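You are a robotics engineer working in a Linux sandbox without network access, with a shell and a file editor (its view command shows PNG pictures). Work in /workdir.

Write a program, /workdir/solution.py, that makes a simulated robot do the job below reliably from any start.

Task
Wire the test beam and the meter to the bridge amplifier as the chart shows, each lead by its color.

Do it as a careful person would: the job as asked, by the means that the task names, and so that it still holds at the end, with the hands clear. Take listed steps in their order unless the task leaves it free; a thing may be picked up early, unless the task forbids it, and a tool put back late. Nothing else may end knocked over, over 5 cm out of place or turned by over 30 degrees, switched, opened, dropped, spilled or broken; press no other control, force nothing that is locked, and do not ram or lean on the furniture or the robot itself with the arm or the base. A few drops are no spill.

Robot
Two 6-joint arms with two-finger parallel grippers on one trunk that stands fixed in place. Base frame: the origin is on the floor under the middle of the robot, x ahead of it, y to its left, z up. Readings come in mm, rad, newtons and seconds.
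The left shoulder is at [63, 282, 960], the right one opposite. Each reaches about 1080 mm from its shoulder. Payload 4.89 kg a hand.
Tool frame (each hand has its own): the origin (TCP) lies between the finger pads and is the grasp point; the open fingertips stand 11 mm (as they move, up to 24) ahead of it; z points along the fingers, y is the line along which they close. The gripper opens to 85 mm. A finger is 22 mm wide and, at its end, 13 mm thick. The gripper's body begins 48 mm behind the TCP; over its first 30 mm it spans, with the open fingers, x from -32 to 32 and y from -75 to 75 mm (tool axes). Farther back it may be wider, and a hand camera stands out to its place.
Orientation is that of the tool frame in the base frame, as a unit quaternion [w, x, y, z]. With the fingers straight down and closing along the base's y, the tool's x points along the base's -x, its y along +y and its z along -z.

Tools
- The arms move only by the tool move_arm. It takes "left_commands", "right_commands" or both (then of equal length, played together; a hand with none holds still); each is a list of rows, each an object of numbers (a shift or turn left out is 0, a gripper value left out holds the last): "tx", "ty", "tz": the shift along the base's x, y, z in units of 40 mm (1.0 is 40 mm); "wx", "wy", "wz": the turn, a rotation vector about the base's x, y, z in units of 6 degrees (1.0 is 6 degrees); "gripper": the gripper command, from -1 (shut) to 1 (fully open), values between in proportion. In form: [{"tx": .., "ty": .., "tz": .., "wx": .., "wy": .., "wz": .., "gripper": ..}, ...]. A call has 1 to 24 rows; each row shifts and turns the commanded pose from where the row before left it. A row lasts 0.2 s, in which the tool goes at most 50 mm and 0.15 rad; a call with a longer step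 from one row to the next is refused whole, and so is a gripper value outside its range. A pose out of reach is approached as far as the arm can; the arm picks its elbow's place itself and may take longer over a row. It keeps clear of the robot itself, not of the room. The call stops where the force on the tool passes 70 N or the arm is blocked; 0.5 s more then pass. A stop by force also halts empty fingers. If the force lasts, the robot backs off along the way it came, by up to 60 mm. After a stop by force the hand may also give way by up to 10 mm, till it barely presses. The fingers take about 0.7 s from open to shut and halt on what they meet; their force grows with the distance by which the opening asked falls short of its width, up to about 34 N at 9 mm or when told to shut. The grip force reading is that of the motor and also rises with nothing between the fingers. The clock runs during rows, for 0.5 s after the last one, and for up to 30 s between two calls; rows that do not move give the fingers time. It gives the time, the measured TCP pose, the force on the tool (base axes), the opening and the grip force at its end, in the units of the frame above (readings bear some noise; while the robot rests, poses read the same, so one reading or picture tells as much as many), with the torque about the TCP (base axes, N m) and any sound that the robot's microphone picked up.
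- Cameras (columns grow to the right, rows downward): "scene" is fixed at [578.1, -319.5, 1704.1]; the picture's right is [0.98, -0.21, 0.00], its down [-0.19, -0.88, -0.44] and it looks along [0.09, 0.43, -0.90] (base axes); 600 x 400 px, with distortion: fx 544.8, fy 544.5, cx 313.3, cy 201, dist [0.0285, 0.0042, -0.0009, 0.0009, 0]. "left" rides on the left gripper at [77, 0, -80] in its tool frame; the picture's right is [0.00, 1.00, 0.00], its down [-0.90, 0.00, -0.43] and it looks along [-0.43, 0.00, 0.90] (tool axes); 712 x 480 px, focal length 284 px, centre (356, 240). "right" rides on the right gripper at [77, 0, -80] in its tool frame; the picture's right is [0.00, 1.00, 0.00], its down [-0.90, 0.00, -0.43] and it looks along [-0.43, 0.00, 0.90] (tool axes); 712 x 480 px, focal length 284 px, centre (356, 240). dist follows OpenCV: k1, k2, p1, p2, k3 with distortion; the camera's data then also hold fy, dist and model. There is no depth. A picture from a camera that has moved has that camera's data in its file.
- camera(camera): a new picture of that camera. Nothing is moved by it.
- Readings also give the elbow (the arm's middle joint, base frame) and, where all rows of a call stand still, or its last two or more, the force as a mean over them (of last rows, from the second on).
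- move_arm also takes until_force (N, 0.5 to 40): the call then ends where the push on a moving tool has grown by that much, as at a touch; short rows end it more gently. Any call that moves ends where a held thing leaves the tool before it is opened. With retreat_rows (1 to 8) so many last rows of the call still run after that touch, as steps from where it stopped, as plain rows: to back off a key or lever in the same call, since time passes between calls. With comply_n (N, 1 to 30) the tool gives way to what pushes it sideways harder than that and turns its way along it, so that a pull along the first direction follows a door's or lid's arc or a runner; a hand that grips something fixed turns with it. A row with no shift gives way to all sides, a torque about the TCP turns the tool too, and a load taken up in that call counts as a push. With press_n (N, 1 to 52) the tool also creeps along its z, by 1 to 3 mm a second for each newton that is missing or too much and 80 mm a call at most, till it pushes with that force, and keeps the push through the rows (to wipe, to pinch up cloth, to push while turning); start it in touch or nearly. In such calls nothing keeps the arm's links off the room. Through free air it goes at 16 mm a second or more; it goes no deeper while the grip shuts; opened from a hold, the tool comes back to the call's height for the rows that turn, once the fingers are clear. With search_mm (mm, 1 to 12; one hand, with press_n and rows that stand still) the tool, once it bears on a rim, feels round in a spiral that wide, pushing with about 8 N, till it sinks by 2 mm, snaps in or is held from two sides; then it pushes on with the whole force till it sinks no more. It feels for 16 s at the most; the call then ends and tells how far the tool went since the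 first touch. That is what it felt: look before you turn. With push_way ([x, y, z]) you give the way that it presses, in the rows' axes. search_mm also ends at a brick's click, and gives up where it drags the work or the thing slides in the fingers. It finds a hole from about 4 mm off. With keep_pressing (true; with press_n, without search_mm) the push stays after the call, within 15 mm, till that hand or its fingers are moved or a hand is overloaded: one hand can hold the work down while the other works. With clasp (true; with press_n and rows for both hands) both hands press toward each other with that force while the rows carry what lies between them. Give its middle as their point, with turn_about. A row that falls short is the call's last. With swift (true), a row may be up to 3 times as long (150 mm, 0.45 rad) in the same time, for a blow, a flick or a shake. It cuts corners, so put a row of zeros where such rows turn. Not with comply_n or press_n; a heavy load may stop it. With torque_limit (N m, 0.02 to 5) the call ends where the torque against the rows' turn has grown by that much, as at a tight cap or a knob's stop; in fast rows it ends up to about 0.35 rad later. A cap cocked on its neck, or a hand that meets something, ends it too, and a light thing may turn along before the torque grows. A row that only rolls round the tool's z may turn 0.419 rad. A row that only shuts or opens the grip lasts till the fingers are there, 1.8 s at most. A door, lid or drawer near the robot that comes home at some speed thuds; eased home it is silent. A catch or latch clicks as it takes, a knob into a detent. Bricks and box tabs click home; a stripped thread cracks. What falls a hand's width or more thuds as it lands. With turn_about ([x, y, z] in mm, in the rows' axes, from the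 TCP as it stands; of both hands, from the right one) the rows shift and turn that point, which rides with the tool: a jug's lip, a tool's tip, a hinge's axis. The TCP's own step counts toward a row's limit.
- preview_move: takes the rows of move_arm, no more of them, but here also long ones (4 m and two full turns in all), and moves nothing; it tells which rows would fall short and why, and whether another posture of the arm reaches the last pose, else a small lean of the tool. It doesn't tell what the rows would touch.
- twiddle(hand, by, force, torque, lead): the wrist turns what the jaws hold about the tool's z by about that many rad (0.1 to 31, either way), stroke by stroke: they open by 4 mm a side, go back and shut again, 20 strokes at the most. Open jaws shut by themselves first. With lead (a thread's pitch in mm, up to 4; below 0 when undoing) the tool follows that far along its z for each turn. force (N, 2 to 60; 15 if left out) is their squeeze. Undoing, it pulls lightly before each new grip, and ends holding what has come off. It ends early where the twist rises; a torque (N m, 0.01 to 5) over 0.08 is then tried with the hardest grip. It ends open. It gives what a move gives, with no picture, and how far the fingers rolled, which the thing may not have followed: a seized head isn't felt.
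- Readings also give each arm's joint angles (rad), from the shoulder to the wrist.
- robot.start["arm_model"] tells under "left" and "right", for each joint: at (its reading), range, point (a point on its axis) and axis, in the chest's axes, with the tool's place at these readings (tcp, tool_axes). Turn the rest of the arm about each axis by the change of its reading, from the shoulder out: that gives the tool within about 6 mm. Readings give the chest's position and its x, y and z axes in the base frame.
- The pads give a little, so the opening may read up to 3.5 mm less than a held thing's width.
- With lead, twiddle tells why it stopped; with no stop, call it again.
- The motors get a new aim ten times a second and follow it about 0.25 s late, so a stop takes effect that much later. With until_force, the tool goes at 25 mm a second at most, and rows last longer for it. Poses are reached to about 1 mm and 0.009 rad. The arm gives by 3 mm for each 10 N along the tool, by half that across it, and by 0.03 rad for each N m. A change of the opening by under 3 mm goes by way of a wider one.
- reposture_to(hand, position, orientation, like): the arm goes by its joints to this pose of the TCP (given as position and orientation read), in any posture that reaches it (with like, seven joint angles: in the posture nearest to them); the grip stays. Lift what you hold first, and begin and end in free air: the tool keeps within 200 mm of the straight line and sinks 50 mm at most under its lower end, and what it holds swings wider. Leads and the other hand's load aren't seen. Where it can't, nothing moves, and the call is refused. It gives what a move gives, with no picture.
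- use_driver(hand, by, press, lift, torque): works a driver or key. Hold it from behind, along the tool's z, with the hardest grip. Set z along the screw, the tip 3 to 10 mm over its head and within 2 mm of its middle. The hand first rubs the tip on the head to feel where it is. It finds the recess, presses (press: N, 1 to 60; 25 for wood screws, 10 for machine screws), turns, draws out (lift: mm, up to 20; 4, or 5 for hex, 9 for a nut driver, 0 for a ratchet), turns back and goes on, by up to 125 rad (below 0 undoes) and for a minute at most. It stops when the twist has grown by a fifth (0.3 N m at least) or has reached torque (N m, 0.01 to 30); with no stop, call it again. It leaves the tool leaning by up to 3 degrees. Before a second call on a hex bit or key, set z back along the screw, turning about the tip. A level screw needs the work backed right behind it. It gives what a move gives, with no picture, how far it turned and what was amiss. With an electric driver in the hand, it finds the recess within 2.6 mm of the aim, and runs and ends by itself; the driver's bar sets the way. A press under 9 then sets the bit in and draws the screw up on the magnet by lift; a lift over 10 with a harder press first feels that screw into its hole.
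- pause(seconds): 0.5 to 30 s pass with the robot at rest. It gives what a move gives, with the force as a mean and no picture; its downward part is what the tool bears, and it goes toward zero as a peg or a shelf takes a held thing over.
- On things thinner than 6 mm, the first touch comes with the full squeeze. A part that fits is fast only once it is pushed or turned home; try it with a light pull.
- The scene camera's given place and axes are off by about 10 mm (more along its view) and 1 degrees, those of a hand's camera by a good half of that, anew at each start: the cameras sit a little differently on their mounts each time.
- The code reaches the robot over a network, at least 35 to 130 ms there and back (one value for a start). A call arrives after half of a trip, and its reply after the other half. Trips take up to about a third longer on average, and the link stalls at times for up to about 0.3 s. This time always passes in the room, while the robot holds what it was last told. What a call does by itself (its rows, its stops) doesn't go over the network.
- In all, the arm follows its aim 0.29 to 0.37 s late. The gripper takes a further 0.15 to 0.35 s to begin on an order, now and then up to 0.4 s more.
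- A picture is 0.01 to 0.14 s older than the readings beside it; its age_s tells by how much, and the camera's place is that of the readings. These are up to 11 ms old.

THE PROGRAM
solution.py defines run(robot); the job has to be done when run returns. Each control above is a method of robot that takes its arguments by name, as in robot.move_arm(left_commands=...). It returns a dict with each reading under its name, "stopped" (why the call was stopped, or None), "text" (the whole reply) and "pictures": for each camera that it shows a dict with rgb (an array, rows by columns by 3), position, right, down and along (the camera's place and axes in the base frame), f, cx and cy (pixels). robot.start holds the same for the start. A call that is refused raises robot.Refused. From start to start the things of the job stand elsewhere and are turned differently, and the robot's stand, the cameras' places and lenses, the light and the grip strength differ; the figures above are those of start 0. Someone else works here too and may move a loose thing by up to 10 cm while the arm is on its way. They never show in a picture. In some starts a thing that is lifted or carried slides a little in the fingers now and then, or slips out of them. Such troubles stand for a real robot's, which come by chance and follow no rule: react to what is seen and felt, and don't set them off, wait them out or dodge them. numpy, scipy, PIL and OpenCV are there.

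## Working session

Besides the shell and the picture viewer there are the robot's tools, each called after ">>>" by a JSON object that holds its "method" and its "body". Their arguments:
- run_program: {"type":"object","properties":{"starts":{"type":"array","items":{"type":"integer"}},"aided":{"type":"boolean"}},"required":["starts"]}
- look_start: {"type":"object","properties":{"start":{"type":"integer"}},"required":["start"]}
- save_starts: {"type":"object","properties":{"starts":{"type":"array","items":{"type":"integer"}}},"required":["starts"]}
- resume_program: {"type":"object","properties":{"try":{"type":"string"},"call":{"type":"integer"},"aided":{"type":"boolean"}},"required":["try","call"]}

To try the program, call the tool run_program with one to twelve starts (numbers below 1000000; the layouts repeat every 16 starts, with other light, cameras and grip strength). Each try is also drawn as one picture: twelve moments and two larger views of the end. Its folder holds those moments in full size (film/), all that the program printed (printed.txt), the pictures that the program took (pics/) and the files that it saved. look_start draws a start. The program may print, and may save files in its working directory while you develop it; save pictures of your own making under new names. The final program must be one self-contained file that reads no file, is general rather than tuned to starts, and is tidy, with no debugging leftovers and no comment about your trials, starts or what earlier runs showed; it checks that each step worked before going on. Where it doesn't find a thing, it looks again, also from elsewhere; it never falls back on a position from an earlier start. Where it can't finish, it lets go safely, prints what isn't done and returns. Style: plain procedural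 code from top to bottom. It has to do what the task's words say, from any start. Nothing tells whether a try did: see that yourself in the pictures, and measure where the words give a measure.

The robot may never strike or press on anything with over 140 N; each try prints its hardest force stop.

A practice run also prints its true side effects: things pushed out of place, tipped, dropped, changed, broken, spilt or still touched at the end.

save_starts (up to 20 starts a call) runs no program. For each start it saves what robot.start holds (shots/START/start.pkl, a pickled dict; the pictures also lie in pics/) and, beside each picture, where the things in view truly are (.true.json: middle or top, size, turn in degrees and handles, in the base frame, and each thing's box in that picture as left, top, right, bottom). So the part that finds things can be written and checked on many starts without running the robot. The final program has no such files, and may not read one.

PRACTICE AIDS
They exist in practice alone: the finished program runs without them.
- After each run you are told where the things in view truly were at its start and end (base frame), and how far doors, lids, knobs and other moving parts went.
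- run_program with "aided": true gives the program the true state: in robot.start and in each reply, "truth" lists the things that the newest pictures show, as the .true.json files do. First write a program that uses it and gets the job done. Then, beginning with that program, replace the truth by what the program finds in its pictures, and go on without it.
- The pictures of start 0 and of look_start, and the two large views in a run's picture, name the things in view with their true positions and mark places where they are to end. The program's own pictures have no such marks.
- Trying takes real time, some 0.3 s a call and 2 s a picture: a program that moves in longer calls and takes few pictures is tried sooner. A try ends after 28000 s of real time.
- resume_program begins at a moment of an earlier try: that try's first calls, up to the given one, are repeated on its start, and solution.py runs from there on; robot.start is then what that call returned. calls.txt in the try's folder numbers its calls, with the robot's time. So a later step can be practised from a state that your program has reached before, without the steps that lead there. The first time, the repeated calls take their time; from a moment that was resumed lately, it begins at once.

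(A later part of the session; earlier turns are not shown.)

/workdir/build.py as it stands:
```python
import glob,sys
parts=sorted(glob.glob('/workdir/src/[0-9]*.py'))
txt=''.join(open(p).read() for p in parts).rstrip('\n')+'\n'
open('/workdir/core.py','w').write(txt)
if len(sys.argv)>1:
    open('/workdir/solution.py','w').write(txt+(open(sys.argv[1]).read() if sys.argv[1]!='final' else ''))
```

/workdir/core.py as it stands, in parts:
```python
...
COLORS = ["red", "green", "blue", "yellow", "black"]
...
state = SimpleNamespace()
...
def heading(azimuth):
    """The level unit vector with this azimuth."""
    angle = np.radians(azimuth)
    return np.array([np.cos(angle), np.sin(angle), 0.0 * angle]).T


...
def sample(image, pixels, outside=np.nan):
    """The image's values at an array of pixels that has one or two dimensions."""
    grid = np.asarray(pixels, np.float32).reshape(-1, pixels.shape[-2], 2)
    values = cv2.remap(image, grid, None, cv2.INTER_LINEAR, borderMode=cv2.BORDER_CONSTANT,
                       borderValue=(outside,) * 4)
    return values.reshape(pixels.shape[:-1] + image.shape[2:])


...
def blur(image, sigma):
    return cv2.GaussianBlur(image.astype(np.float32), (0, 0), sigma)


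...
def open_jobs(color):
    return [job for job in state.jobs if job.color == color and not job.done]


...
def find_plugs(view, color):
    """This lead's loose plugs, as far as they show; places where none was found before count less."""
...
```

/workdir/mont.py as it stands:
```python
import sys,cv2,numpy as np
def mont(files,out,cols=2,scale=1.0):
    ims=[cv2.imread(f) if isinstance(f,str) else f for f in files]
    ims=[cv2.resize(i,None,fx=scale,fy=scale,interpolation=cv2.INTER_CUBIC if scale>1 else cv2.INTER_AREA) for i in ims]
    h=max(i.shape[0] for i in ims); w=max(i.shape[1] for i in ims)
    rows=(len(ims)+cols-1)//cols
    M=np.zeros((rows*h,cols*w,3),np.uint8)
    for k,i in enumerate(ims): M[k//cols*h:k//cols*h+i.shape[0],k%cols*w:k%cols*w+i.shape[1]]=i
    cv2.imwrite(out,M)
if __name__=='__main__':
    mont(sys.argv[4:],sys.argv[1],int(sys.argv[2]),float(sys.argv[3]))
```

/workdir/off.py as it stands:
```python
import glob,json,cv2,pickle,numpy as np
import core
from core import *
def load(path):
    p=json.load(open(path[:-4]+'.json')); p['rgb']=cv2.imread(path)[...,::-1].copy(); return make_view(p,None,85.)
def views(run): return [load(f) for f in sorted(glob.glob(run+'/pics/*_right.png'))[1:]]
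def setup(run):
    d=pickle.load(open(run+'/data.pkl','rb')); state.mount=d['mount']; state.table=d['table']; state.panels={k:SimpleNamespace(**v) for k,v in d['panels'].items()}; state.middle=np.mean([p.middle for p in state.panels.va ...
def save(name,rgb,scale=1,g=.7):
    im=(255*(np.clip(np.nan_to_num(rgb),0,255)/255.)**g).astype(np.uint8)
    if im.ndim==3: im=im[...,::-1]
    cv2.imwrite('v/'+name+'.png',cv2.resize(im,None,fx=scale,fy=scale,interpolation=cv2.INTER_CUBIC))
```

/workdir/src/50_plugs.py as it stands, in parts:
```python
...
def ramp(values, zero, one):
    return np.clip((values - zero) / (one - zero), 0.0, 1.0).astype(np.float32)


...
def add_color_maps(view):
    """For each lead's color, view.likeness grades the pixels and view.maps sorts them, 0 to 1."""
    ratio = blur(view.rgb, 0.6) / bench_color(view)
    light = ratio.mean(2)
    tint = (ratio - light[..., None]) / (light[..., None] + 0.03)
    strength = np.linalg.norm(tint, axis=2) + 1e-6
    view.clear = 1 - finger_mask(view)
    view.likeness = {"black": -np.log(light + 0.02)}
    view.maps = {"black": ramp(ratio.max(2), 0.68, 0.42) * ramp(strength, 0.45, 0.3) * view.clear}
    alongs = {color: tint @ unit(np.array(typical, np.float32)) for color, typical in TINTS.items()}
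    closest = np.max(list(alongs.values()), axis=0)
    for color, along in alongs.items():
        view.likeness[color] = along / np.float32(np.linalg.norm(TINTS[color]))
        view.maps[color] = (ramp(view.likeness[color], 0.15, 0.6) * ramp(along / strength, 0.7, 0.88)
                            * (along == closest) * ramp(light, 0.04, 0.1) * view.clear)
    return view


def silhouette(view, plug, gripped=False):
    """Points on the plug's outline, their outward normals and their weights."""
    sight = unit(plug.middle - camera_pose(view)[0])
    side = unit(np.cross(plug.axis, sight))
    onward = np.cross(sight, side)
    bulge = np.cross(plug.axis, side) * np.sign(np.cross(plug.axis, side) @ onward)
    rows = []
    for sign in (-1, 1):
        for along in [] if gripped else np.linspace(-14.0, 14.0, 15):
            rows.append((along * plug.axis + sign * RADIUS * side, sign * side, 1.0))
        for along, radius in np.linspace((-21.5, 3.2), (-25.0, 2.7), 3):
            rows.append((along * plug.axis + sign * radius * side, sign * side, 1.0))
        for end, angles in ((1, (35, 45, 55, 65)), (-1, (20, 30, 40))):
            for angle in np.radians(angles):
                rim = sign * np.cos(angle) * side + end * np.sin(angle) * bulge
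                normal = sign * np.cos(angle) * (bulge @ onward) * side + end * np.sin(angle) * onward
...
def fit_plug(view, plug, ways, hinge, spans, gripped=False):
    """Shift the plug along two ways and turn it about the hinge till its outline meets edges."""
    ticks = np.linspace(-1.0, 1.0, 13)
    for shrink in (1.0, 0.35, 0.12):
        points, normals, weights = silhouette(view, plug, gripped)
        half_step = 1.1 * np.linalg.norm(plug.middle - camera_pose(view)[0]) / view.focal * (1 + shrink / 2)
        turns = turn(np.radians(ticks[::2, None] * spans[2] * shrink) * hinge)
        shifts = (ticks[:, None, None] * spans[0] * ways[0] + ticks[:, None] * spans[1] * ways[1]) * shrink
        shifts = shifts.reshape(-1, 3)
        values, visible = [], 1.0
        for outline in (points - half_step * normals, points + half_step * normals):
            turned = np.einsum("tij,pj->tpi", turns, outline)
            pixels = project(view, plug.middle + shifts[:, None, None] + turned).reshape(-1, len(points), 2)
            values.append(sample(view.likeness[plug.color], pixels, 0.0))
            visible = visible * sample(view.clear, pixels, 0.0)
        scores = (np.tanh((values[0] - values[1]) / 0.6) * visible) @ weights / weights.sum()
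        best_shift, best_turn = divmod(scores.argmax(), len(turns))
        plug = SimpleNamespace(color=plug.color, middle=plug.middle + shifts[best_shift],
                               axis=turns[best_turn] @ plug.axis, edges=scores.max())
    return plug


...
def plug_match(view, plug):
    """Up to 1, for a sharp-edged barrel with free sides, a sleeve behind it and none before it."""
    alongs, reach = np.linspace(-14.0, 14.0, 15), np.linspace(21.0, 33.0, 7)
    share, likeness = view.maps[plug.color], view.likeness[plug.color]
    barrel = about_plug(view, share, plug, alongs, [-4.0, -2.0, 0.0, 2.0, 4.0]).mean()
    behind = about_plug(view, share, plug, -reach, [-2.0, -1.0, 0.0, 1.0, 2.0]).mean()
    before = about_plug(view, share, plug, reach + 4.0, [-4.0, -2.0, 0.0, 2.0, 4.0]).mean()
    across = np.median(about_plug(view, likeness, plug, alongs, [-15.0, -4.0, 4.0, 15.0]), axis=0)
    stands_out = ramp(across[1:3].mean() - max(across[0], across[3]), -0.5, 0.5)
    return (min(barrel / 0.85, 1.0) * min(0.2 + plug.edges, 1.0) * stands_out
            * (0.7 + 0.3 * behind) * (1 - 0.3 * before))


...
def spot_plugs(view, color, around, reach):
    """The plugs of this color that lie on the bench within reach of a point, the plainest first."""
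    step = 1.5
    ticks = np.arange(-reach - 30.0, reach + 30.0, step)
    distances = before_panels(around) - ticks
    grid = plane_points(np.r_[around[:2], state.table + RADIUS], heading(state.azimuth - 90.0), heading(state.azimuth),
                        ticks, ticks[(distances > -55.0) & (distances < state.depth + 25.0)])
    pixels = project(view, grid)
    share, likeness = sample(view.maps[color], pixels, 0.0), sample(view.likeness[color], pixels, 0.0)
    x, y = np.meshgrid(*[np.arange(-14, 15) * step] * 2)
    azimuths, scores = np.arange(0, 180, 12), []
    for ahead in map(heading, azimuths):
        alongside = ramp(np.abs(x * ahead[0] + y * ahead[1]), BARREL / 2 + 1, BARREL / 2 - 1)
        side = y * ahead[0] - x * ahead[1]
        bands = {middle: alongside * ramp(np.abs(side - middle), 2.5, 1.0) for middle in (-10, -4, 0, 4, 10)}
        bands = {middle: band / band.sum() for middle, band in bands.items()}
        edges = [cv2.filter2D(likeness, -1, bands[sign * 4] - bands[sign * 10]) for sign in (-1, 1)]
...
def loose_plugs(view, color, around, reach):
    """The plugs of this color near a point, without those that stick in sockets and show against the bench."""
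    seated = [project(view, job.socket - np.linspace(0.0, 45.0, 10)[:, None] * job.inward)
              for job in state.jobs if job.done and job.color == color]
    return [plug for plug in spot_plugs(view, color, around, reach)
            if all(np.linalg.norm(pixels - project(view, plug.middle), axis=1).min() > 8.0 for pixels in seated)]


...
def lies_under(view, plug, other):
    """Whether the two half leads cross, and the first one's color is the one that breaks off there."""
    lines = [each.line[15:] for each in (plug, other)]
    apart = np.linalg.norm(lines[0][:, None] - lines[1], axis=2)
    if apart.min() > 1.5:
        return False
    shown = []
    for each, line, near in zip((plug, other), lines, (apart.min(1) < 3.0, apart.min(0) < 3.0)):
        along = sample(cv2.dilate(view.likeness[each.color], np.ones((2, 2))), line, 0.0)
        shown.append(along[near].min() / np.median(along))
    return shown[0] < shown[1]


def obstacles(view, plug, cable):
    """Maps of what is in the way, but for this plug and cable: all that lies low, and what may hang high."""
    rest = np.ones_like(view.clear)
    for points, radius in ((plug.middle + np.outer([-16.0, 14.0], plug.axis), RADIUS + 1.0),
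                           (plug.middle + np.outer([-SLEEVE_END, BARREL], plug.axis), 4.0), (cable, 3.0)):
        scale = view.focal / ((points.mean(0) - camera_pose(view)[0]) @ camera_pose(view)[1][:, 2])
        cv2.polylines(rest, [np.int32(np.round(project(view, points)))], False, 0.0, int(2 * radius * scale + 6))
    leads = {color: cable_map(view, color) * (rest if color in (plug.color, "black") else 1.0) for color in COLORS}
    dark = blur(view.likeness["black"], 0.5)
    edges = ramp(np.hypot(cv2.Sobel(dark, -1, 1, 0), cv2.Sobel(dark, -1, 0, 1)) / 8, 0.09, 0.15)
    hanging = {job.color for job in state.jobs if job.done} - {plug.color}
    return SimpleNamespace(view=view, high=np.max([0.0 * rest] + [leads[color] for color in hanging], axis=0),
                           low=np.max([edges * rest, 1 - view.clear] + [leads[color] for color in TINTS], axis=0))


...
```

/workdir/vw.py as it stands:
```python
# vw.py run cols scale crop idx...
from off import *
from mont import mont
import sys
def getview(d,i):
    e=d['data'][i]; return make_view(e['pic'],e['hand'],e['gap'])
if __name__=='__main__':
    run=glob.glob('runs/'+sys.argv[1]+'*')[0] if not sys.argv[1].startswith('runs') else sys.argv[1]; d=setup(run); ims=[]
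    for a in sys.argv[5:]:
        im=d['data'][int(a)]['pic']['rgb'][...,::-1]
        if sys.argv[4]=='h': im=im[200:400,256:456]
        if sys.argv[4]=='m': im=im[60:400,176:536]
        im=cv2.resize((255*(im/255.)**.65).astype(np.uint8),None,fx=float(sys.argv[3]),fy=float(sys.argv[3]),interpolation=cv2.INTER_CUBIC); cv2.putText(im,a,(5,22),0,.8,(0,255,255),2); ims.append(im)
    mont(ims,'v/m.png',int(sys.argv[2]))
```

View /workdir/v/m.png

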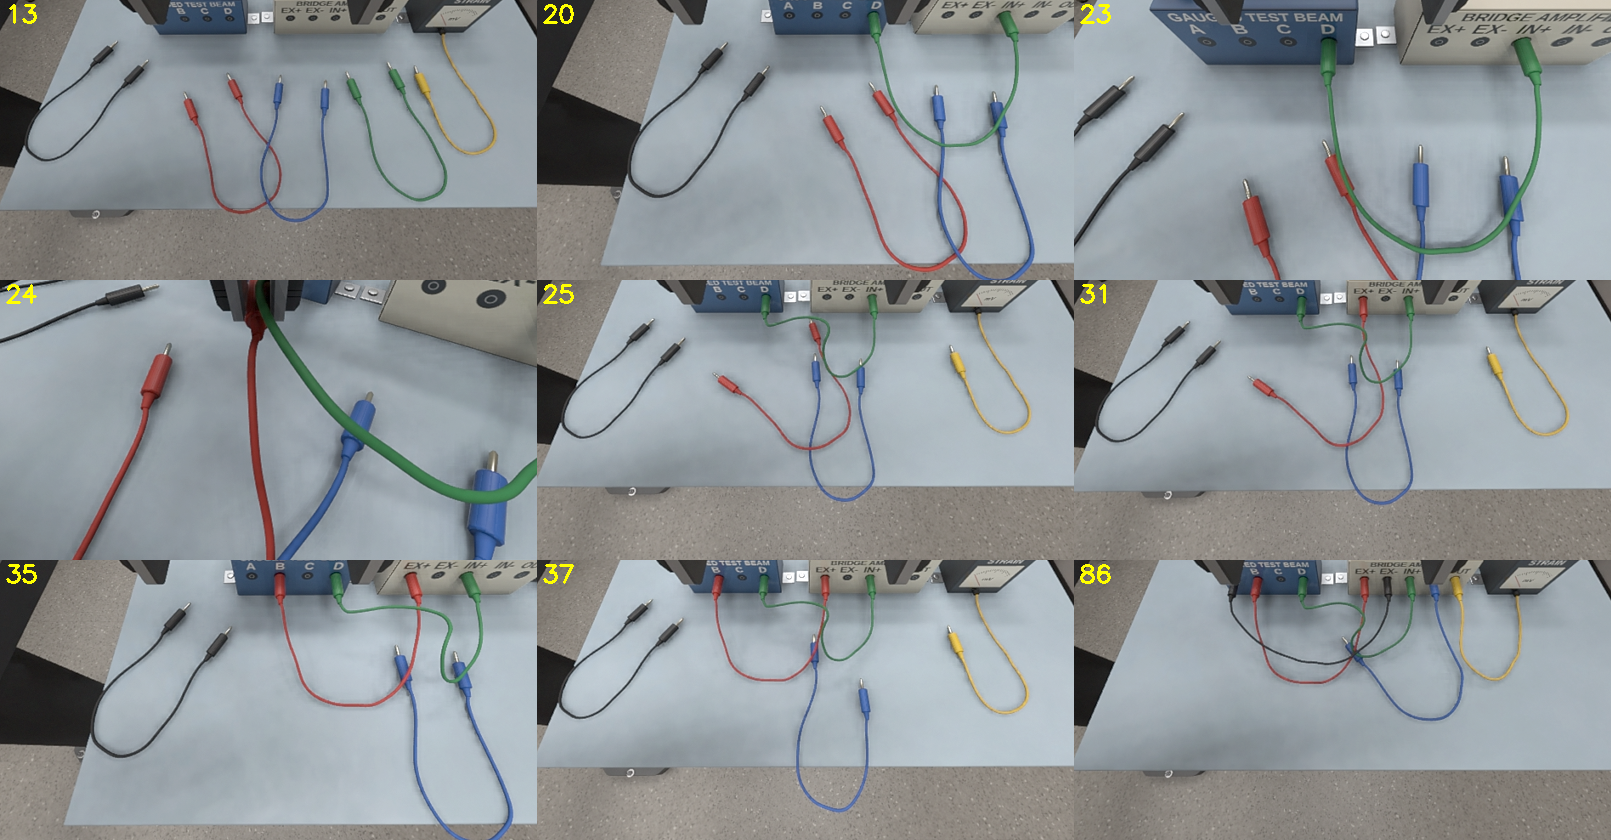

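```bash
cd /workdir && python3 - <<'E'
p='src/50_plugs.py'; s=open(p).read()
s=s.replace('''                            * (along == closest) * ramp(light, 0.04, 0.1) * view.clear)
    return view
''','''                            * (along == closest) * ramp(light, 0.04, 0.1) * view.clear)
    view.plug_maps = {color: mend(view, color, view.maps[color]) for color in COLORS}
    view.plug_likeness = {color: mend(view, color, view.likeness[color]) for color in COLORS}
    return view


def hanging_over(color):
    """The other leads that hang from a socket already."""
    return {job.color for job in state.jobs if job.done} - {color}


def mend(view, color, image):
    """One lead's image, filled in from both sides where other leads hang across it."""
    hidden = np.zeros(image.shape, np.uint8)
    for other in hanging_over(color):
        hidden |= view.maps[other] > (0.8 if other == "black" else 0.3)
    shown = 1 - cv2.dilate(hidden, np.ones((3, 3), np.uint8))
    return np.where(shown, image, blur(image * shown, 2.0) / (blur(shown, 2.0) + 1e-3))
''')
s=s.replace('values.append(sample(view.likeness[plug.color], pixels, 0.0))','values.append(sample(view.plug_likeness[plug.color], pixels, 0.0))')
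s=s.replace('share, likeness = view.maps[plug.color], view.likeness[plug.color]','share, likeness = view.plug_maps[plug.color], view.plug_likeness[plug.color]')
s=s.replace('sample(view.maps[color], pixels, 0.0), sample(view.likeness[color], pixels, 0.0)','sample(view.plug_maps[color], pixels, 0.0), sample(view.plug_likeness[color], pixels, 0.0)')
s=s.replace('''    hanging = {job.color for job in state.jobs if job.done} - {plug.color}
    return SimpleNamespace(view=view, high=np.max([0.0 * rest] + [leads[color] for color in hanging], axis=0),
''','''    return SimpleNamespace(view=view, high=np.max([0.0 * rest] + [leads[color] for color in hanging_over(plug.color)], axis=0),
''')
s=s.replace('''        along = sample(cv2.dilate(view.likeness[each.color], np.ones((2, 2))), line, 0.0)
''','''        across = np.gradient(line, axis=0)[:, ::-1] * (1, -1)
        across /= np.linalg.norm(across, axis=1, keepdims=True) + 1e-6
        along = sample(view.likeness[each.color], line + np.linspace(-2, 2, 9)[:, None, None] * across, 0.0).max(0)
''')
open(p,'w').write(s)
E
python3 build.py; cat >> off.py <<'E'
def jobs_at(d,i):
    state.jobs=[SimpleNamespace(**j) for j in d.get('jobs',[])]
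    for j,k in zip(state.jobs,d['data'][i].get('done',[])): j.done=k
    state.blanks=[]; state.depth=268.
    if 'arm' in d: state.robot=SimpleNamespace(start=d['arm'])
state.jobs=[]
E
cat > t15.py <<'E'
# crossings in overviews
from off import *
from vw import getview
from mont import mont
import sys
ims=[]
for run in sorted(glob.glob('runs/01[12]_*')):
    d=setup(run); i=13 if '012' in run else 9; jobs_at(d,i); v=add_color_maps(getview(d,i))
    ps=[p for c in COLORS for p in find_plugs(v,c)]
    for a in ps:
        for b in ps:
            if a.color<b.color:
                la,lb=a.line[15:],b.line[15:]; ap=np.linalg.norm(la[:,None]-lb,axis=2)
                if ap.min()<1.5:
                    q=la[ap.min(1).argmin()]
                    im=cv2.getRectSubPix(np.uint8(v.rgb[...,::-1]),(40,40),tuple(map(float,q))); im=cv2.resize(np.uint8(255*(im/255.)**.7),None,fx=3.5,fy=3.5,interpolation=cv2.INTER_CUBIC)
                    top=b.color if lies_under(v,a,b) else a.color
                    cv2.putText(im,'%s %s'%(run[-2:],top),(3,15),0,.55,(255,255,255),2); ims.append(im)
mont(ims,'v/m.png',10)
E
python3 t15.py
cat > t16.py <<'E'
# count detections in all overviews and hover views
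from off import *
from vw import getview
from multiprocessing import Pool
import sys,re
def job(run):
    cv2.setNumThreads(1); d=setup(run); out=[]; log=open(run+'/log.txt').read()
    for i in sorted({int(x) for x in re.findall(r' v(\d+) leads',log)}):
        jobs_at(d,i); v=add_color_maps(getview(d,i))
        if not any(j.done for j in state.jobs): continue
        for c in COLORS:
            n=len(open_jobs(c))
            if n:
                ps=loose_plugs(v,c,state.middle-130*heading(90),430); m=sorted([p.match for p in ps],reverse=True)
                if len(m)<n or m[n-1]<.6 or (len(m)>n and m[n]>m[n-1]-.15): out.append('%d%s%d:%s'%(i,c[:3],n,','.join('%.2f'%x for x in m)))
    return run[5:]+' '+' '.join(out[:10])
if __name__=='__main__':
    for r in Pool(2).map(job,sys.argv[1:]): print(r)
E
time python3 t16.py runs/012_start{32,41,44,46,47,37} runs/011_start{11,1}
```

```text
012_start32 19red2:0.91,0.59
012_start41 
012_start44 16bla2:0.93,0.57 19bla2:0.95,0.59 25bla2:0.93,0.57 33bla2:0.95,0.60 36bla2:0.95,0.54 39bla1:
012_start46 
012_start47 
012_start37 
011_start11 
011_start1 
real	2m27.596s
user	4m39.192s
sys	0m1.309s
```

View /workdir/v/m.png

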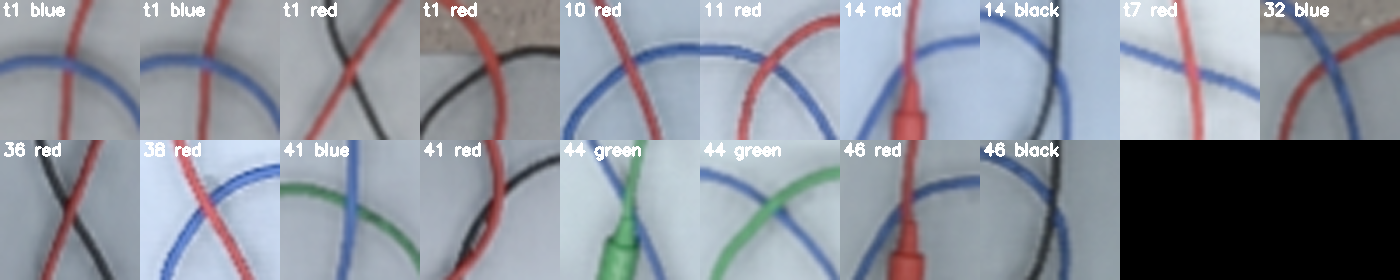

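```bash
cd /workdir && wc -l src/*.py && cat src/10_base.py src/20_motion.py src/30_camera.py
```

```text
   77 src/10_base.py
   95 src/20_motion.py
   60 src/30_camera.py
   97 src/40_sockets.py
   37 src/45_survey.py
  116 src/47_chart.py
  268 src/50_plugs.py
  213 src/60_pick.py
   79 src/70_insert.py
  154 src/90_job.py
 1196 total
"""Wire the test beam and the meter to the bridge amplifier as the chart shows.

The right hand does the work and all the looking. It finds the sockets and calibrates its
camera on them, reads the chart, and then picks each plug off the table and pushes it home.
Lengths are in mm, forces in N; angles are in degrees unless they are rotation vectors.
"""
from itertools import combinations
from types import SimpleNamespace

import cv2
import numpy as np
from scipy.optimize import least_squares, linear_sum_assignment
from scipy.spatial.transform import Rotation

UP = np.array([0.0, 0.0, 1.0])

# The equipment.
BENCH_HEIGHT = 740.0  # a first guess only: the real height is measured
DISC_HEIGHT, HOLE_HEIGHT = 44.0, 45.1  # of a socket's dark disc and of its hole, over the bench
CABLE_LENGTH, CABLE_RADIUS = 300.0, 2.0
CLEAR_OF_LEADS = 190.0  # a plug this far from the panels lies beyond the leads that hang from them
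SLEEVE_END = 25.0  # behind the barrel's middle
SOCKET_PITCH = 36.0
SOCKET_COUNT = {"beam": 4, "amplifier": 5}
BOX_HEIGHT = 110.0
PIN, BARREL, RADIUS = 16.0, 32.0, 6.5
COLORS = ["red", "green", "blue", "yellow", "black"]
TINTS = {"red": (0.8, -0.36, -0.44), "green": (-0.2, 0.38, -0.18),  # against the bench's color
         "blue": (-0.35, -0.1, 0.45), "yellow": (0.45, 0.14, -0.59)}

# The hand, in its tool frame.
FINGER_TIP, FINGER_HALF_WIDTH, FINGER_THICKNESS = 24.3, 11.0, 13.0
FINGER_LIFT = 1.2  # the fingertips shut this high over the bench
FINGER_ROW = 285  # the hand shows in its own camera's pictures below this row
CAMERA_PLACE = np.array([77.0, 0.0, -80.0])
CLEAR_SIGHT = np.array([-0.34, 0.0, 0.94])  # a line of sight that passes the fingers

MOST_STEPS = 15  # on one lead, before it is given up

state = SimpleNamespace()


# ---------------------------------------------------------------- geometry

def unit(vector):
    return vector / np.linalg.norm(vector)


def heading(azimuth):
    """The level unit vector with this azimuth."""
    angle = np.radians(azimuth)
    return np.array([np.cos(angle), np.sin(angle), 0.0 * angle]).T


def azimuth_of(vector):
    return np.degrees(np.arctan2(vector[1], vector[0]))


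def wrap(angle):
    return (angle + 180.0) % 360.0 - 180.0


def turn(vector):
    return Rotation.from_rotvec(vector).as_matrix()


def turn_between(start, end):
    return Rotation.from_matrix(end @ start.T).as_rotvec()


def hand_axes(azimuth, tilt, roll=0.0):
    """Fingers down and tilted toward the azimuth, camera behind them; rolled about the azimuth."""
    ahead, angle = heading(azimuth), np.radians(tilt)
    z = np.sin(angle) * ahead - np.cos(angle) * UP
    x = -np.cos(angle) * ahead - np.sin(angle) * UP
    return turn(ahead * np.radians(roll)) @ np.column_stack([x, np.cross(z, x), z])


# ---------------------------------------------------------------- motion

def reading(name):
    return state.reply["right_" + name]


def measured_pose(hand="right"):
    w, x, y, z = state.reply[hand + "_orientation"]
    return (np.array(state.reply[hand + "_position"], float),
            Rotation.from_quat([x, y, z, w]).as_matrix())


def shoulder_place():
    return np.add(state.robot.start["chest position"], state.robot.start["arm_model"]["right"]["point"][0])


def spare_reach(position, axes):
    """How much farther the right arm's upper arm and forearm could stretch at this pose."""
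    joints = np.array(state.robot.start["arm_model"]["right"]["point"], float)
    pitch_axis = np.array(state.robot.start["arm_model"]["right"]["axis"][1], float)
    tcp = np.array(state.robot.start["arm_model"]["right"]["tcp"], float)
    links = [joints[3] - joints[1], joints[4] - joints[3]]
    length = sum(np.linalg.norm(np.cross(link, pitch_axis)) for link in links)
    side_step = (joints[5] - joints[0]) @ pitch_axis
    wrist_link = np.linalg.norm(np.cross(joints[6] - joints[5], unit(tcp - joints[6])))
    tool_length = abs((tcp - joints[5]) @ unit(tcp - joints[6]))
    wrist = position - axes[:, 2] * tool_length - shoulder_place()
    swing = azimuth_of(wrist) - np.degrees(np.arcsin(side_step / np.hypot(*wrist[:2])))
    across = heading(swing + 90.0)
    elbow_end = wrist - across * side_step - unit(np.cross(axes[:, 2], across)) * wrist_link
    return length - np.linalg.norm(elbow_end)


def make_rows(shift, spin, step, opening=None):
    count = max(1, int(np.ceil(max(np.linalg.norm(shift) / step, np.linalg.norm(spin) / 0.13))))
    values = np.r_[shift / 40.0, np.degrees(spin) / 6.0] / count
    row = dict(zip(("tx", "ty", "tz", "wx", "wy", "wz"), map(float, values)))
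    if opening is not None:
        row["gripper"] = opening / 42.5 - 1.0
    return [row] * count


def play(rows, **options):
    """Play rows with the right hand; tells whether they all ran."""
    state.heard = ""
    for first in range(0, len(rows), 24):
        state.reply = state.robot.move_arm(right_commands=rows[first:first + 24], **options)
        state.heard += "".join(line for line in state.reply["text"].splitlines() if line.startswith("heard"))
        if state.reply["stopped"]:
            return False
    return True


def move(position, axes=None, step=40.0, opening=None, **options):
    """Go in a straight line and come to rest; tells whether the hand went all the way.

    The arm scatters by a millimetre about its commanded pose, so that pose is tracked as the
    mean of the readings since the last stop, and moves are reckoned from it.
    """
    start, start_axes = state.aim
    axes = start_axes if axes is None else axes
    rows = make_rows(position - start, turn_between(start_axes, axes), step, opening)
    arrived = play(rows + [{}], **options)
    place, place_axes = measured_pose()
    loaded = np.linalg.norm(reading("wrist_force")) > 3.0
    if not arrived or (not loaded and np.linalg.norm(place - position) > 3.0):
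        state.aim, state.aim_count = (place, place_axes), 1
    elif loaded:
        state.aim = (position, axes)
    else:
        state.aim_count += 1
        share = 1.0 / min(state.aim_count, 8)
        state.aim = (position + share * (place - position),
                     turn(share * turn_between(axes, place_axes)) @ axes)
    return arrived


def shift(offset, **options):
    return move(state.aim[0] + offset, **options)


def set_fingers(opening):
    play([{"gripper": opening / 42.5 - 1.0}])
    return reading("finger_gap")


def park_left_hand():
    """Lift the left hand and draw it back to its own side, clear of the work and the chart."""
    for goal in (None, np.array([430.0, 430.0, 1180.0])):
        place = measured_pose("left")[0]
        goal = np.array([place[0], place[1], 1180.0]) if goal is None else goal
        rows = make_rows(goal - place, np.zeros(3), 45.0)
        state.reply = state.robot.move_arm(left_commands=rows)


# ---------------------------------------------------------------- pictures

def make_view(picture, hand, gap):
    given_axes = np.column_stack([picture["right"], picture["down"], picture["along"]])
    return SimpleNamespace(rgb=picture["rgb"].astype(np.float32), hand=hand, gap=gap,
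                           given_place=np.array(picture["position"], float),
                           given_axes=Rotation.from_matrix(given_axes).as_matrix(),
                           focal=picture["f"], centre=np.array([picture["cx"], picture["cy"]]))


def look():
    play([{}])
    picture = state.robot.camera(camera="right")["pictures"]["right"]
    return make_view(picture, measured_pose(), reading("finger_gap"))


def camera_pose(view, mount=None):
    """The camera's true place and axes: the given ones, put right by the calibrated mount."""
    mount = state.mount if mount is None else mount
    return view.given_place + view.given_axes @ mount[:3], view.given_axes @ turn(mount[3:])


def project(view, points, mount=None):
    place, axes = camera_pose(view, mount)
    local = (points - place) @ axes
    return local[..., :2] / np.maximum(local[..., 2:], 1.0) * view.focal + view.centre


def back_project(view, pixels, height):
    """The points at this height that show at these pixels."""
    place, axes = camera_pose(view)
    flat = (np.asarray(pixels) - view.centre) / view.focal
    rays = np.concatenate([flat, np.ones_like(flat[..., :1])], -1) @ axes.T
    return place + rays * (height - place[2]) / rays[..., 2:]


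def sample(image, pixels, outside=np.nan):
    """The image's values at an array of pixels that has one or two dimensions."""
    grid = np.asarray(pixels, np.float32).reshape(-1, pixels.shape[-2], 2)
    values = cv2.remap(image, grid, None, cv2.INTER_LINEAR, borderMode=cv2.BORDER_CONSTANT,
                       borderValue=(outside,) * 4)
    return values.reshape(pixels.shape[:-1] + image.shape[2:])


def plane_points(origin, across, down, columns, rows):
    """A grid of points in a plane, to draw a true-to-scale picture of it."""
    return origin + rows[:, None, None] * down + columns[None, :, None] * across


def blur(image, sigma):
    return cv2.GaussianBlur(image.astype(np.float32), (0, 0), sigma)


def peaks(score, size, least):
    """Rows and columns of the local maxima, the highest first."""
    rows, columns = np.nonzero((score >= cv2.dilate(score, np.ones((size, size)))) & (score > least))
    order = np.argsort(-score[rows, columns])
    return rows[order], columns[order]
```

```bash
cd /workdir && cat src/50_plugs.py
```

```text
# ---------------------------------------------------------------- plugs in pictures

def ramp(values, zero, one):
    return np.clip((values - zero) / (one - zero), 0.0, 1.0).astype(np.float32)


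def bench_color(view):
    """The bench's color in this picture, taken from in front of the panels."""
    ahead = heading(state.azimuth)
    grid = plane_points(np.r_[state.middle[:2], state.table], np.cross(ahead, UP), -ahead,
                        np.arange(-300.0, 340.0, 3.0), np.arange(30.0, 200.0, 3.0))
    pixels = project(view, grid)
    colors = sample(view.rgb, pixels)[pixels[..., 1] < FINGER_ROW]
    colors = colors[~np.isnan(colors[:, 0])]
    if len(colors) < 100:
        colors = view.rgb[:FINGER_ROW:4, ::4].reshape(-1, 3)
    brightness = colors.sum(1)
    return np.median(colors[brightness >= np.percentile(brightness, 40)], axis=0)


def finger_mask(view):
    """1 where the fingers and their knuckles may show, else 0."""
    place, axes = view.hand
    mask = np.zeros(view.rgb.shape[:2], np.float32)
    for xs, ys, zs in (((-11.5, 11.5), (-0.3, 8.0), (-14.0, FINGER_TIP + 0.5)),
                       ((-12.0, 12.0), (4.0, 17.0), (-20.0, FINGER_TIP - 2.0)),
                       ((-22.0, 22.0), (1.0, 70.0), (-45.0, -14.0))):
        for side in (-1, 1):
            corners = np.array([[x, side * (view.gap / 2 + y), z] for x in xs for y in ys for z in zs])
            pixels = project(view, place + corners @ axes.T)
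            cv2.fillConvexPoly(mask, cv2.convexHull(np.int32(np.round(pixels))), 1.0)
    return mask


def add_color_maps(view):
    """For each lead's color, view.likeness grades the pixels and view.maps sorts them, 0 to 1."""
    ratio = blur(view.rgb, 0.6) / bench_color(view)
    light = ratio.mean(2)
    tint = (ratio - light[..., None]) / (light[..., None] + 0.03)
    strength = np.linalg.norm(tint, axis=2) + 1e-6
    view.clear = 1 - finger_mask(view)
    view.likeness = {"black": -np.log(light + 0.02)}
    view.maps = {"black": ramp(ratio.max(2), 0.68, 0.42) * ramp(strength, 0.45, 0.3) * view.clear}
    alongs = {color: tint @ unit(np.array(typical, np.float32)) for color, typical in TINTS.items()}
    closest = np.max(list(alongs.values()), axis=0)
    for color, along in alongs.items():
        view.likeness[color] = along / np.float32(np.linalg.norm(TINTS[color]))
        view.maps[color] = (ramp(view.likeness[color], 0.15, 0.6) * ramp(along / strength, 0.7, 0.88)
                            * (along == closest) * ramp(light, 0.04, 0.1) * view.clear)
    view.plug_maps = {color: mend(view, color, view.maps[color]) for color in COLORS}
    view.plug_likeness = {color: mend(view, color, view.likeness[color]) for color in COLORS}
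    return view


def hanging_over(color):
    """The other leads that hang from a socket already."""
    return {job.color for job in state.jobs if job.done} - {color}


def mend(view, color, image):
    """One lead's image, filled in from both sides where other leads hang across it."""
    hidden = np.zeros(image.shape, np.uint8)
    for other in hanging_over(color):
        hidden |= view.maps[other] > (0.8 if other == "black" else 0.3)
    shown = 1 - cv2.dilate(hidden, np.ones((3, 3), np.uint8))
    return np.where(shown, image, blur(image * shown, 2.0) / (blur(shown, 2.0) + 1e-3))


def silhouette(view, plug, gripped=False):
    """Points on the plug's outline, their outward normals and their weights."""
    sight = unit(plug.middle - camera_pose(view)[0])
    side = unit(np.cross(plug.axis, sight))
    onward = np.cross(sight, side)
    bulge = np.cross(plug.axis, side) * np.sign(np.cross(plug.axis, side) @ onward)
    rows = []
    for sign in (-1, 1):
        for along in [] if gripped else np.linspace(-14.0, 14.0, 15):
            rows.append((along * plug.axis + sign * RADIUS * side, sign * side, 1.0))
        for along, radius in np.linspace((-21.5, 3.2), (-25.0, 2.7), 3):
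            rows.append((along * plug.axis + sign * radius * side, sign * side, 1.0))
        for end, angles in ((1, (35, 45, 55, 65)), (-1, (20, 30, 40))):
            for angle in np.radians(angles):
                rim = sign * np.cos(angle) * side + end * np.sin(angle) * bulge
                normal = sign * np.cos(angle) * (bulge @ onward) * side + end * np.sin(angle) * onward
                rows.append((end * 15.6 * plug.axis + 6.1 * rim, unit(normal), 2.0))
    return [np.array(column) for column in zip(*rows)]


def fit_plug(view, plug, ways, hinge, spans, gripped=False):
    """Shift the plug along two ways and turn it about the hinge till its outline meets edges."""
    ticks = np.linspace(-1.0, 1.0, 13)
    for shrink in (1.0, 0.35, 0.12):
        points, normals, weights = silhouette(view, plug, gripped)
        half_step = 1.1 * np.linalg.norm(plug.middle - camera_pose(view)[0]) / view.focal * (1 + shrink / 2)
        turns = turn(np.radians(ticks[::2, None] * spans[2] * shrink) * hinge)
        shifts = (ticks[:, None, None] * spans[0] * ways[0] + ticks[:, None] * spans[1] * ways[1]) * shrink
        shifts = shifts.reshape(-1, 3)
        values, visible = [], 1.0
        for outline in (points - half_step * normals, points + half_step * normals):
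            turned = np.einsum("tij,pj->tpi", turns, outline)
            pixels = project(view, plug.middle + shifts[:, None, None] + turned).reshape(-1, len(points), 2)
            values.append(sample(view.plug_likeness[plug.color], pixels, 0.0))
            visible = visible * sample(view.clear, pixels, 0.0)
        scores = (np.tanh((values[0] - values[1]) / 0.6) * visible) @ weights / weights.sum()
        best_shift, best_turn = divmod(scores.argmax(), len(turns))
        plug = SimpleNamespace(color=plug.color, middle=plug.middle + shifts[best_shift],
                               axis=turns[best_turn] @ plug.axis, edges=scores.max())
    return plug


def about_plug(view, image, plug, alongs, sides):
    """The image's values on a level grid laid out along and across the plug."""
    grid = plane_points(plug.middle, unit(np.cross(plug.axis, UP)), plug.axis, np.array(sides), np.array(alongs))
    return sample(image, project(view, grid), 0.0)


def plug_match(view, plug):
    """Up to 1, for a sharp-edged barrel with free sides, a sleeve behind it and none before it."""
    alongs, reach = np.linspace(-14.0, 14.0, 15), np.linspace(21.0, 33.0, 7)
    share, likeness = view.plug_maps[plug.color], view.plug_likeness[plug.color]
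    barrel = about_plug(view, share, plug, alongs, [-4.0, -2.0, 0.0, 2.0, 4.0]).mean()
    behind = about_plug(view, share, plug, -reach, [-2.0, -1.0, 0.0, 1.0, 2.0]).mean()
    before = about_plug(view, share, plug, reach + 4.0, [-4.0, -2.0, 0.0, 2.0, 4.0]).mean()
    across = np.median(about_plug(view, likeness, plug, alongs, [-15.0, -4.0, 4.0, 15.0]), axis=0)
    stands_out = ramp(across[1:3].mean() - max(across[0], across[3]), -0.5, 0.5)
    return (min(barrel / 0.85, 1.0) * min(0.2 + plug.edges, 1.0) * stands_out
            * (0.7 + 0.3 * behind) * (1 - 0.3 * before))


def before_panels(points):
    return (state.middle - points) @ heading(state.azimuth)


def clearance_to_boxes(points):
    """How far points are from the room that the beam, the amplifier and the meter take up."""
    left_of = (state.panels["beam"].middle - points) @ heading(state.azimuth - 90.0) - 85.0
    return np.max([before_panels(points), left_of, points[..., 2] - state.table - BOX_HEIGHT], axis=0)


def bench_depth(view):
    """How far the bench reaches in front of the panels, as far as this picture shows."""
    distances = np.arange(150.0, 340.0, 2.0)
    grid = plane_points(np.r_[state.middle[:2], state.table], heading(state.azimuth - 90.0), -heading(state.azimuth),
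                        np.arange(-200.0, 200.0, 4.0), distances)
    colors = np.median(sample(np.log(view.rgb + 5), project(view, grid)), axis=1)
    steps = np.nan_to_num(np.linalg.norm(colors[4:] - colors[:-4], axis=1))
    return distances[2 + steps.argmax()] if steps.max() > 0.1 else distances[-1]


def spot_plugs(view, color, around, reach):
    """The plugs of this color that lie on the bench within reach of a point, the plainest first."""
    step = 1.5
    ticks = np.arange(-reach - 30.0, reach + 30.0, step)
    distances = before_panels(around) - ticks
    grid = plane_points(np.r_[around[:2], state.table + RADIUS], heading(state.azimuth - 90.0), heading(state.azimuth),
                        ticks, ticks[(distances > -55.0) & (distances < state.depth + 25.0)])
    pixels = project(view, grid)
    share, likeness = sample(view.plug_maps[color], pixels, 0.0), sample(view.plug_likeness[color], pixels, 0.0)
    x, y = np.meshgrid(*[np.arange(-14, 15) * step] * 2)
    azimuths, scores = np.arange(0, 180, 12), []
    for ahead in map(heading, azimuths):
        alongside = ramp(np.abs(x * ahead[0] + y * ahead[1]), BARREL / 2 + 1, BARREL / 2 - 1)
        side = y * ahead[0] - x * ahead[1]
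        bands = {middle: alongside * ramp(np.abs(side - middle), 2.5, 1.0) for middle in (-10, -4, 0, 4, 10)}
        bands = {middle: band / band.sum() for middle, band in bands.items()}
        edges = [cv2.filter2D(likeness, -1, bands[sign * 4] - bands[sign * 10]) for sign in (-1, 1)]
        filled = cv2.filter2D(share, -1, (bands[-4] + bands[0] + bands[4]) / 3)
        scores.append(np.minimum(*edges) * filled)
    on_bench = (before_panels(grid) > -25.0) & (before_panels(grid) < state.depth) & (clearance_to_boxes(grid) > RADIUS)
    score = np.max(scores, axis=0) * on_bench
    plugs = []
    for row, column in list(zip(*peaks(score, 9, 0.12)))[:8]:
        ahead = heading(state.azimuth - 90.0 + azimuths[np.argmax([each[row, column] for each in scores])])
        for axis in (ahead, -ahead):
            guess = SimpleNamespace(color=color, middle=grid[row, column], axis=axis)
            plugs.append(fit_plug(view, guess, (axis, np.cross(axis, UP)), UP, (9.0, 4.5, 15.0)))
            plugs[-1].match = plug_match(view, plugs[-1])
    kept = []
    for plug in sorted(plugs, key=lambda each: -each.match):
        if plug.match > 0.5 and not any(overlap(plug, other) for other in kept):
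            kept.append(plug)
    return kept


def overlap(plug, other):
    """Whether two sightings would take up the same room."""
    spans = [each.middle + np.linspace(-14.0, 14.0, 8)[:, None] * each.axis for each in (plug, other)]
    return np.linalg.norm(spans[0][:, None] - spans[1], axis=2).min() < 9.0


def loose_plugs(view, color, around, reach):
    """The plugs of this color near a point, without those that stick in sockets and show against the bench."""
    seated = [project(view, job.socket - np.linspace(0.0, 45.0, 10)[:, None] * job.inward)
              for job in state.jobs if job.done and job.color == color]
    return [plug for plug in spot_plugs(view, color, around, reach)
            if all(np.linalg.norm(pixels - project(view, plug.middle), axis=1).min() > 8.0 for pixels in seated)]


# ---------------------------------------------------------------- cables in pictures

def cable_map(view, color):
    """The lead's color map; for black without the soft shadows, which are not thin."""
    if color != "black":
        return view.maps[color]
    ridge = cv2.morphologyEx(view.likeness[color], cv2.MORPH_TOPHAT, np.ones((9, 9), np.uint8))
    return ramp(ridge, 0.15, 0.45) * view.clear * (1 - np.max([view.maps[other] for other in TINTS], axis=0))


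def trace_cable(view, plug, length=170.0):
    """Points every 5 mm along the cable from the plug's sleeve on, as they show against the bench."""
    own = cable_map(view, plug.color)
    guide = np.maximum(blur(own, 0.8), 0.35 * np.max([view.maps[color] for color in TINTS], axis=0))
    points, azimuth, blind = [plug.middle - SLEEVE_END * plug.axis], azimuth_of(-plug.axis), 0
    turns, reaches = np.arange(-36.0, 37.0, 3.0), np.arange(3.0, 22.0, 2.0)
    while len(points) * 5.0 <= length and blind < 7:
        level = points[-1] - 0.4 * (points[-1][2] - state.table - CABLE_RADIUS) * UP
        rays = heading(azimuth + turns)
        support = sample(guide, project(view, level + rays[:, None] * reaches[:, None]), 0.0)
        best = np.argmax(support @ (1 / (reaches + 10)) - 0.0006 * np.abs(turns))
        azimuth += turns[best]
        points.append(level + 5.0 * rays[best])
        blind = 0 if sample(guide, project(view, points[-1][None]), 0.0)[0] > 0.4 else blind + 1
    return np.array(points[:len(points) - blind])


def lead_pixels(view, plug):
    """The pixels of every mm of a lead, from the plug's pin to the middle of the cable."""
    points = np.vstack([plug.middle + np.outer(np.arange(30.0, -SLEEVE_END, -5.0), plug.axis), trace_cable(view, plug)])
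    return project(view, np.linspace(points[:-1], points[1:], 5, endpoint=False, axis=1).reshape(-1, 3))


def lies_under(view, plug, other):
    """Whether the two half leads cross, and the first one's color is the one that breaks off there."""
    lines = [each.line[15:] for each in (plug, other)]
    apart = np.linalg.norm(lines[0][:, None] - lines[1], axis=2)
    if apart.min() > 1.5:
        return False
    shown = []
    for each, line, near in zip((plug, other), lines, (apart.min(1) < 3.0, apart.min(0) < 3.0)):
        across = np.gradient(line, axis=0)[:, ::-1] * (1, -1)
        across /= np.linalg.norm(across, axis=1, keepdims=True) + 1e-6
        along = sample(view.likeness[each.color], line + np.linspace(-2, 2, 9)[:, None, None] * across, 0.0).max(0)
        shown.append(along[near].min() / np.median(along))
    return shown[0] < shown[1]


def obstacles(view, plug, cable):
    """Maps of what is in the way, but for this plug and cable: all that lies low, and what may hang high."""
    rest = np.ones_like(view.clear)
    for points, radius in ((plug.middle + np.outer([-16.0, 14.0], plug.axis), RADIUS + 1.0),
                           (plug.middle + np.outer([-SLEEVE_END, BARREL], plug.axis), 4.0), (cable, 3.0)):
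        scale = view.focal / ((points.mean(0) - camera_pose(view)[0]) @ camera_pose(view)[1][:, 2])
        cv2.polylines(rest, [np.int32(np.round(project(view, points)))], False, 0.0, int(2 * radius * scale + 6))
    leads = {color: cable_map(view, color) * (rest if color in (plug.color, "black") else 1.0) for color in COLORS}
    dark = blur(view.likeness["black"], 0.5)
    edges = ramp(np.hypot(cv2.Sobel(dark, -1, 1, 0), cv2.Sobel(dark, -1, 0, 1)) / 8, 0.09, 0.15)
    return SimpleNamespace(view=view, high=np.max([0.0 * rest] + [leads[color] for color in hanging_over(plug.color)], axis=0),
                           low=np.max([edges * rest, 1 - view.clear] + [leads[color] for color in TINTS], axis=0))


def clutter(room, middle, ahead, half_length, half_width):
    """How many square mm of this patch of bench have something on or above them, as far as one can tell."""
    grid = plane_points(np.r_[middle[:2], state.table], np.cross(ahead, UP), ahead,
                        np.arange(1.0 - half_width, half_width, 2.0), np.arange(1.0 - half_length, half_length, 2.0))
    layers = [sample(room.high, project(room.view, grid + height * UP), 0.0) for height in (12, 21, 30, 39)]
    return 4.0 * (np.max(layers + [sample(room.low, project(room.view, grid + 4.0 * UP), 1.0)], axis=0) > 0.5).sum()
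```

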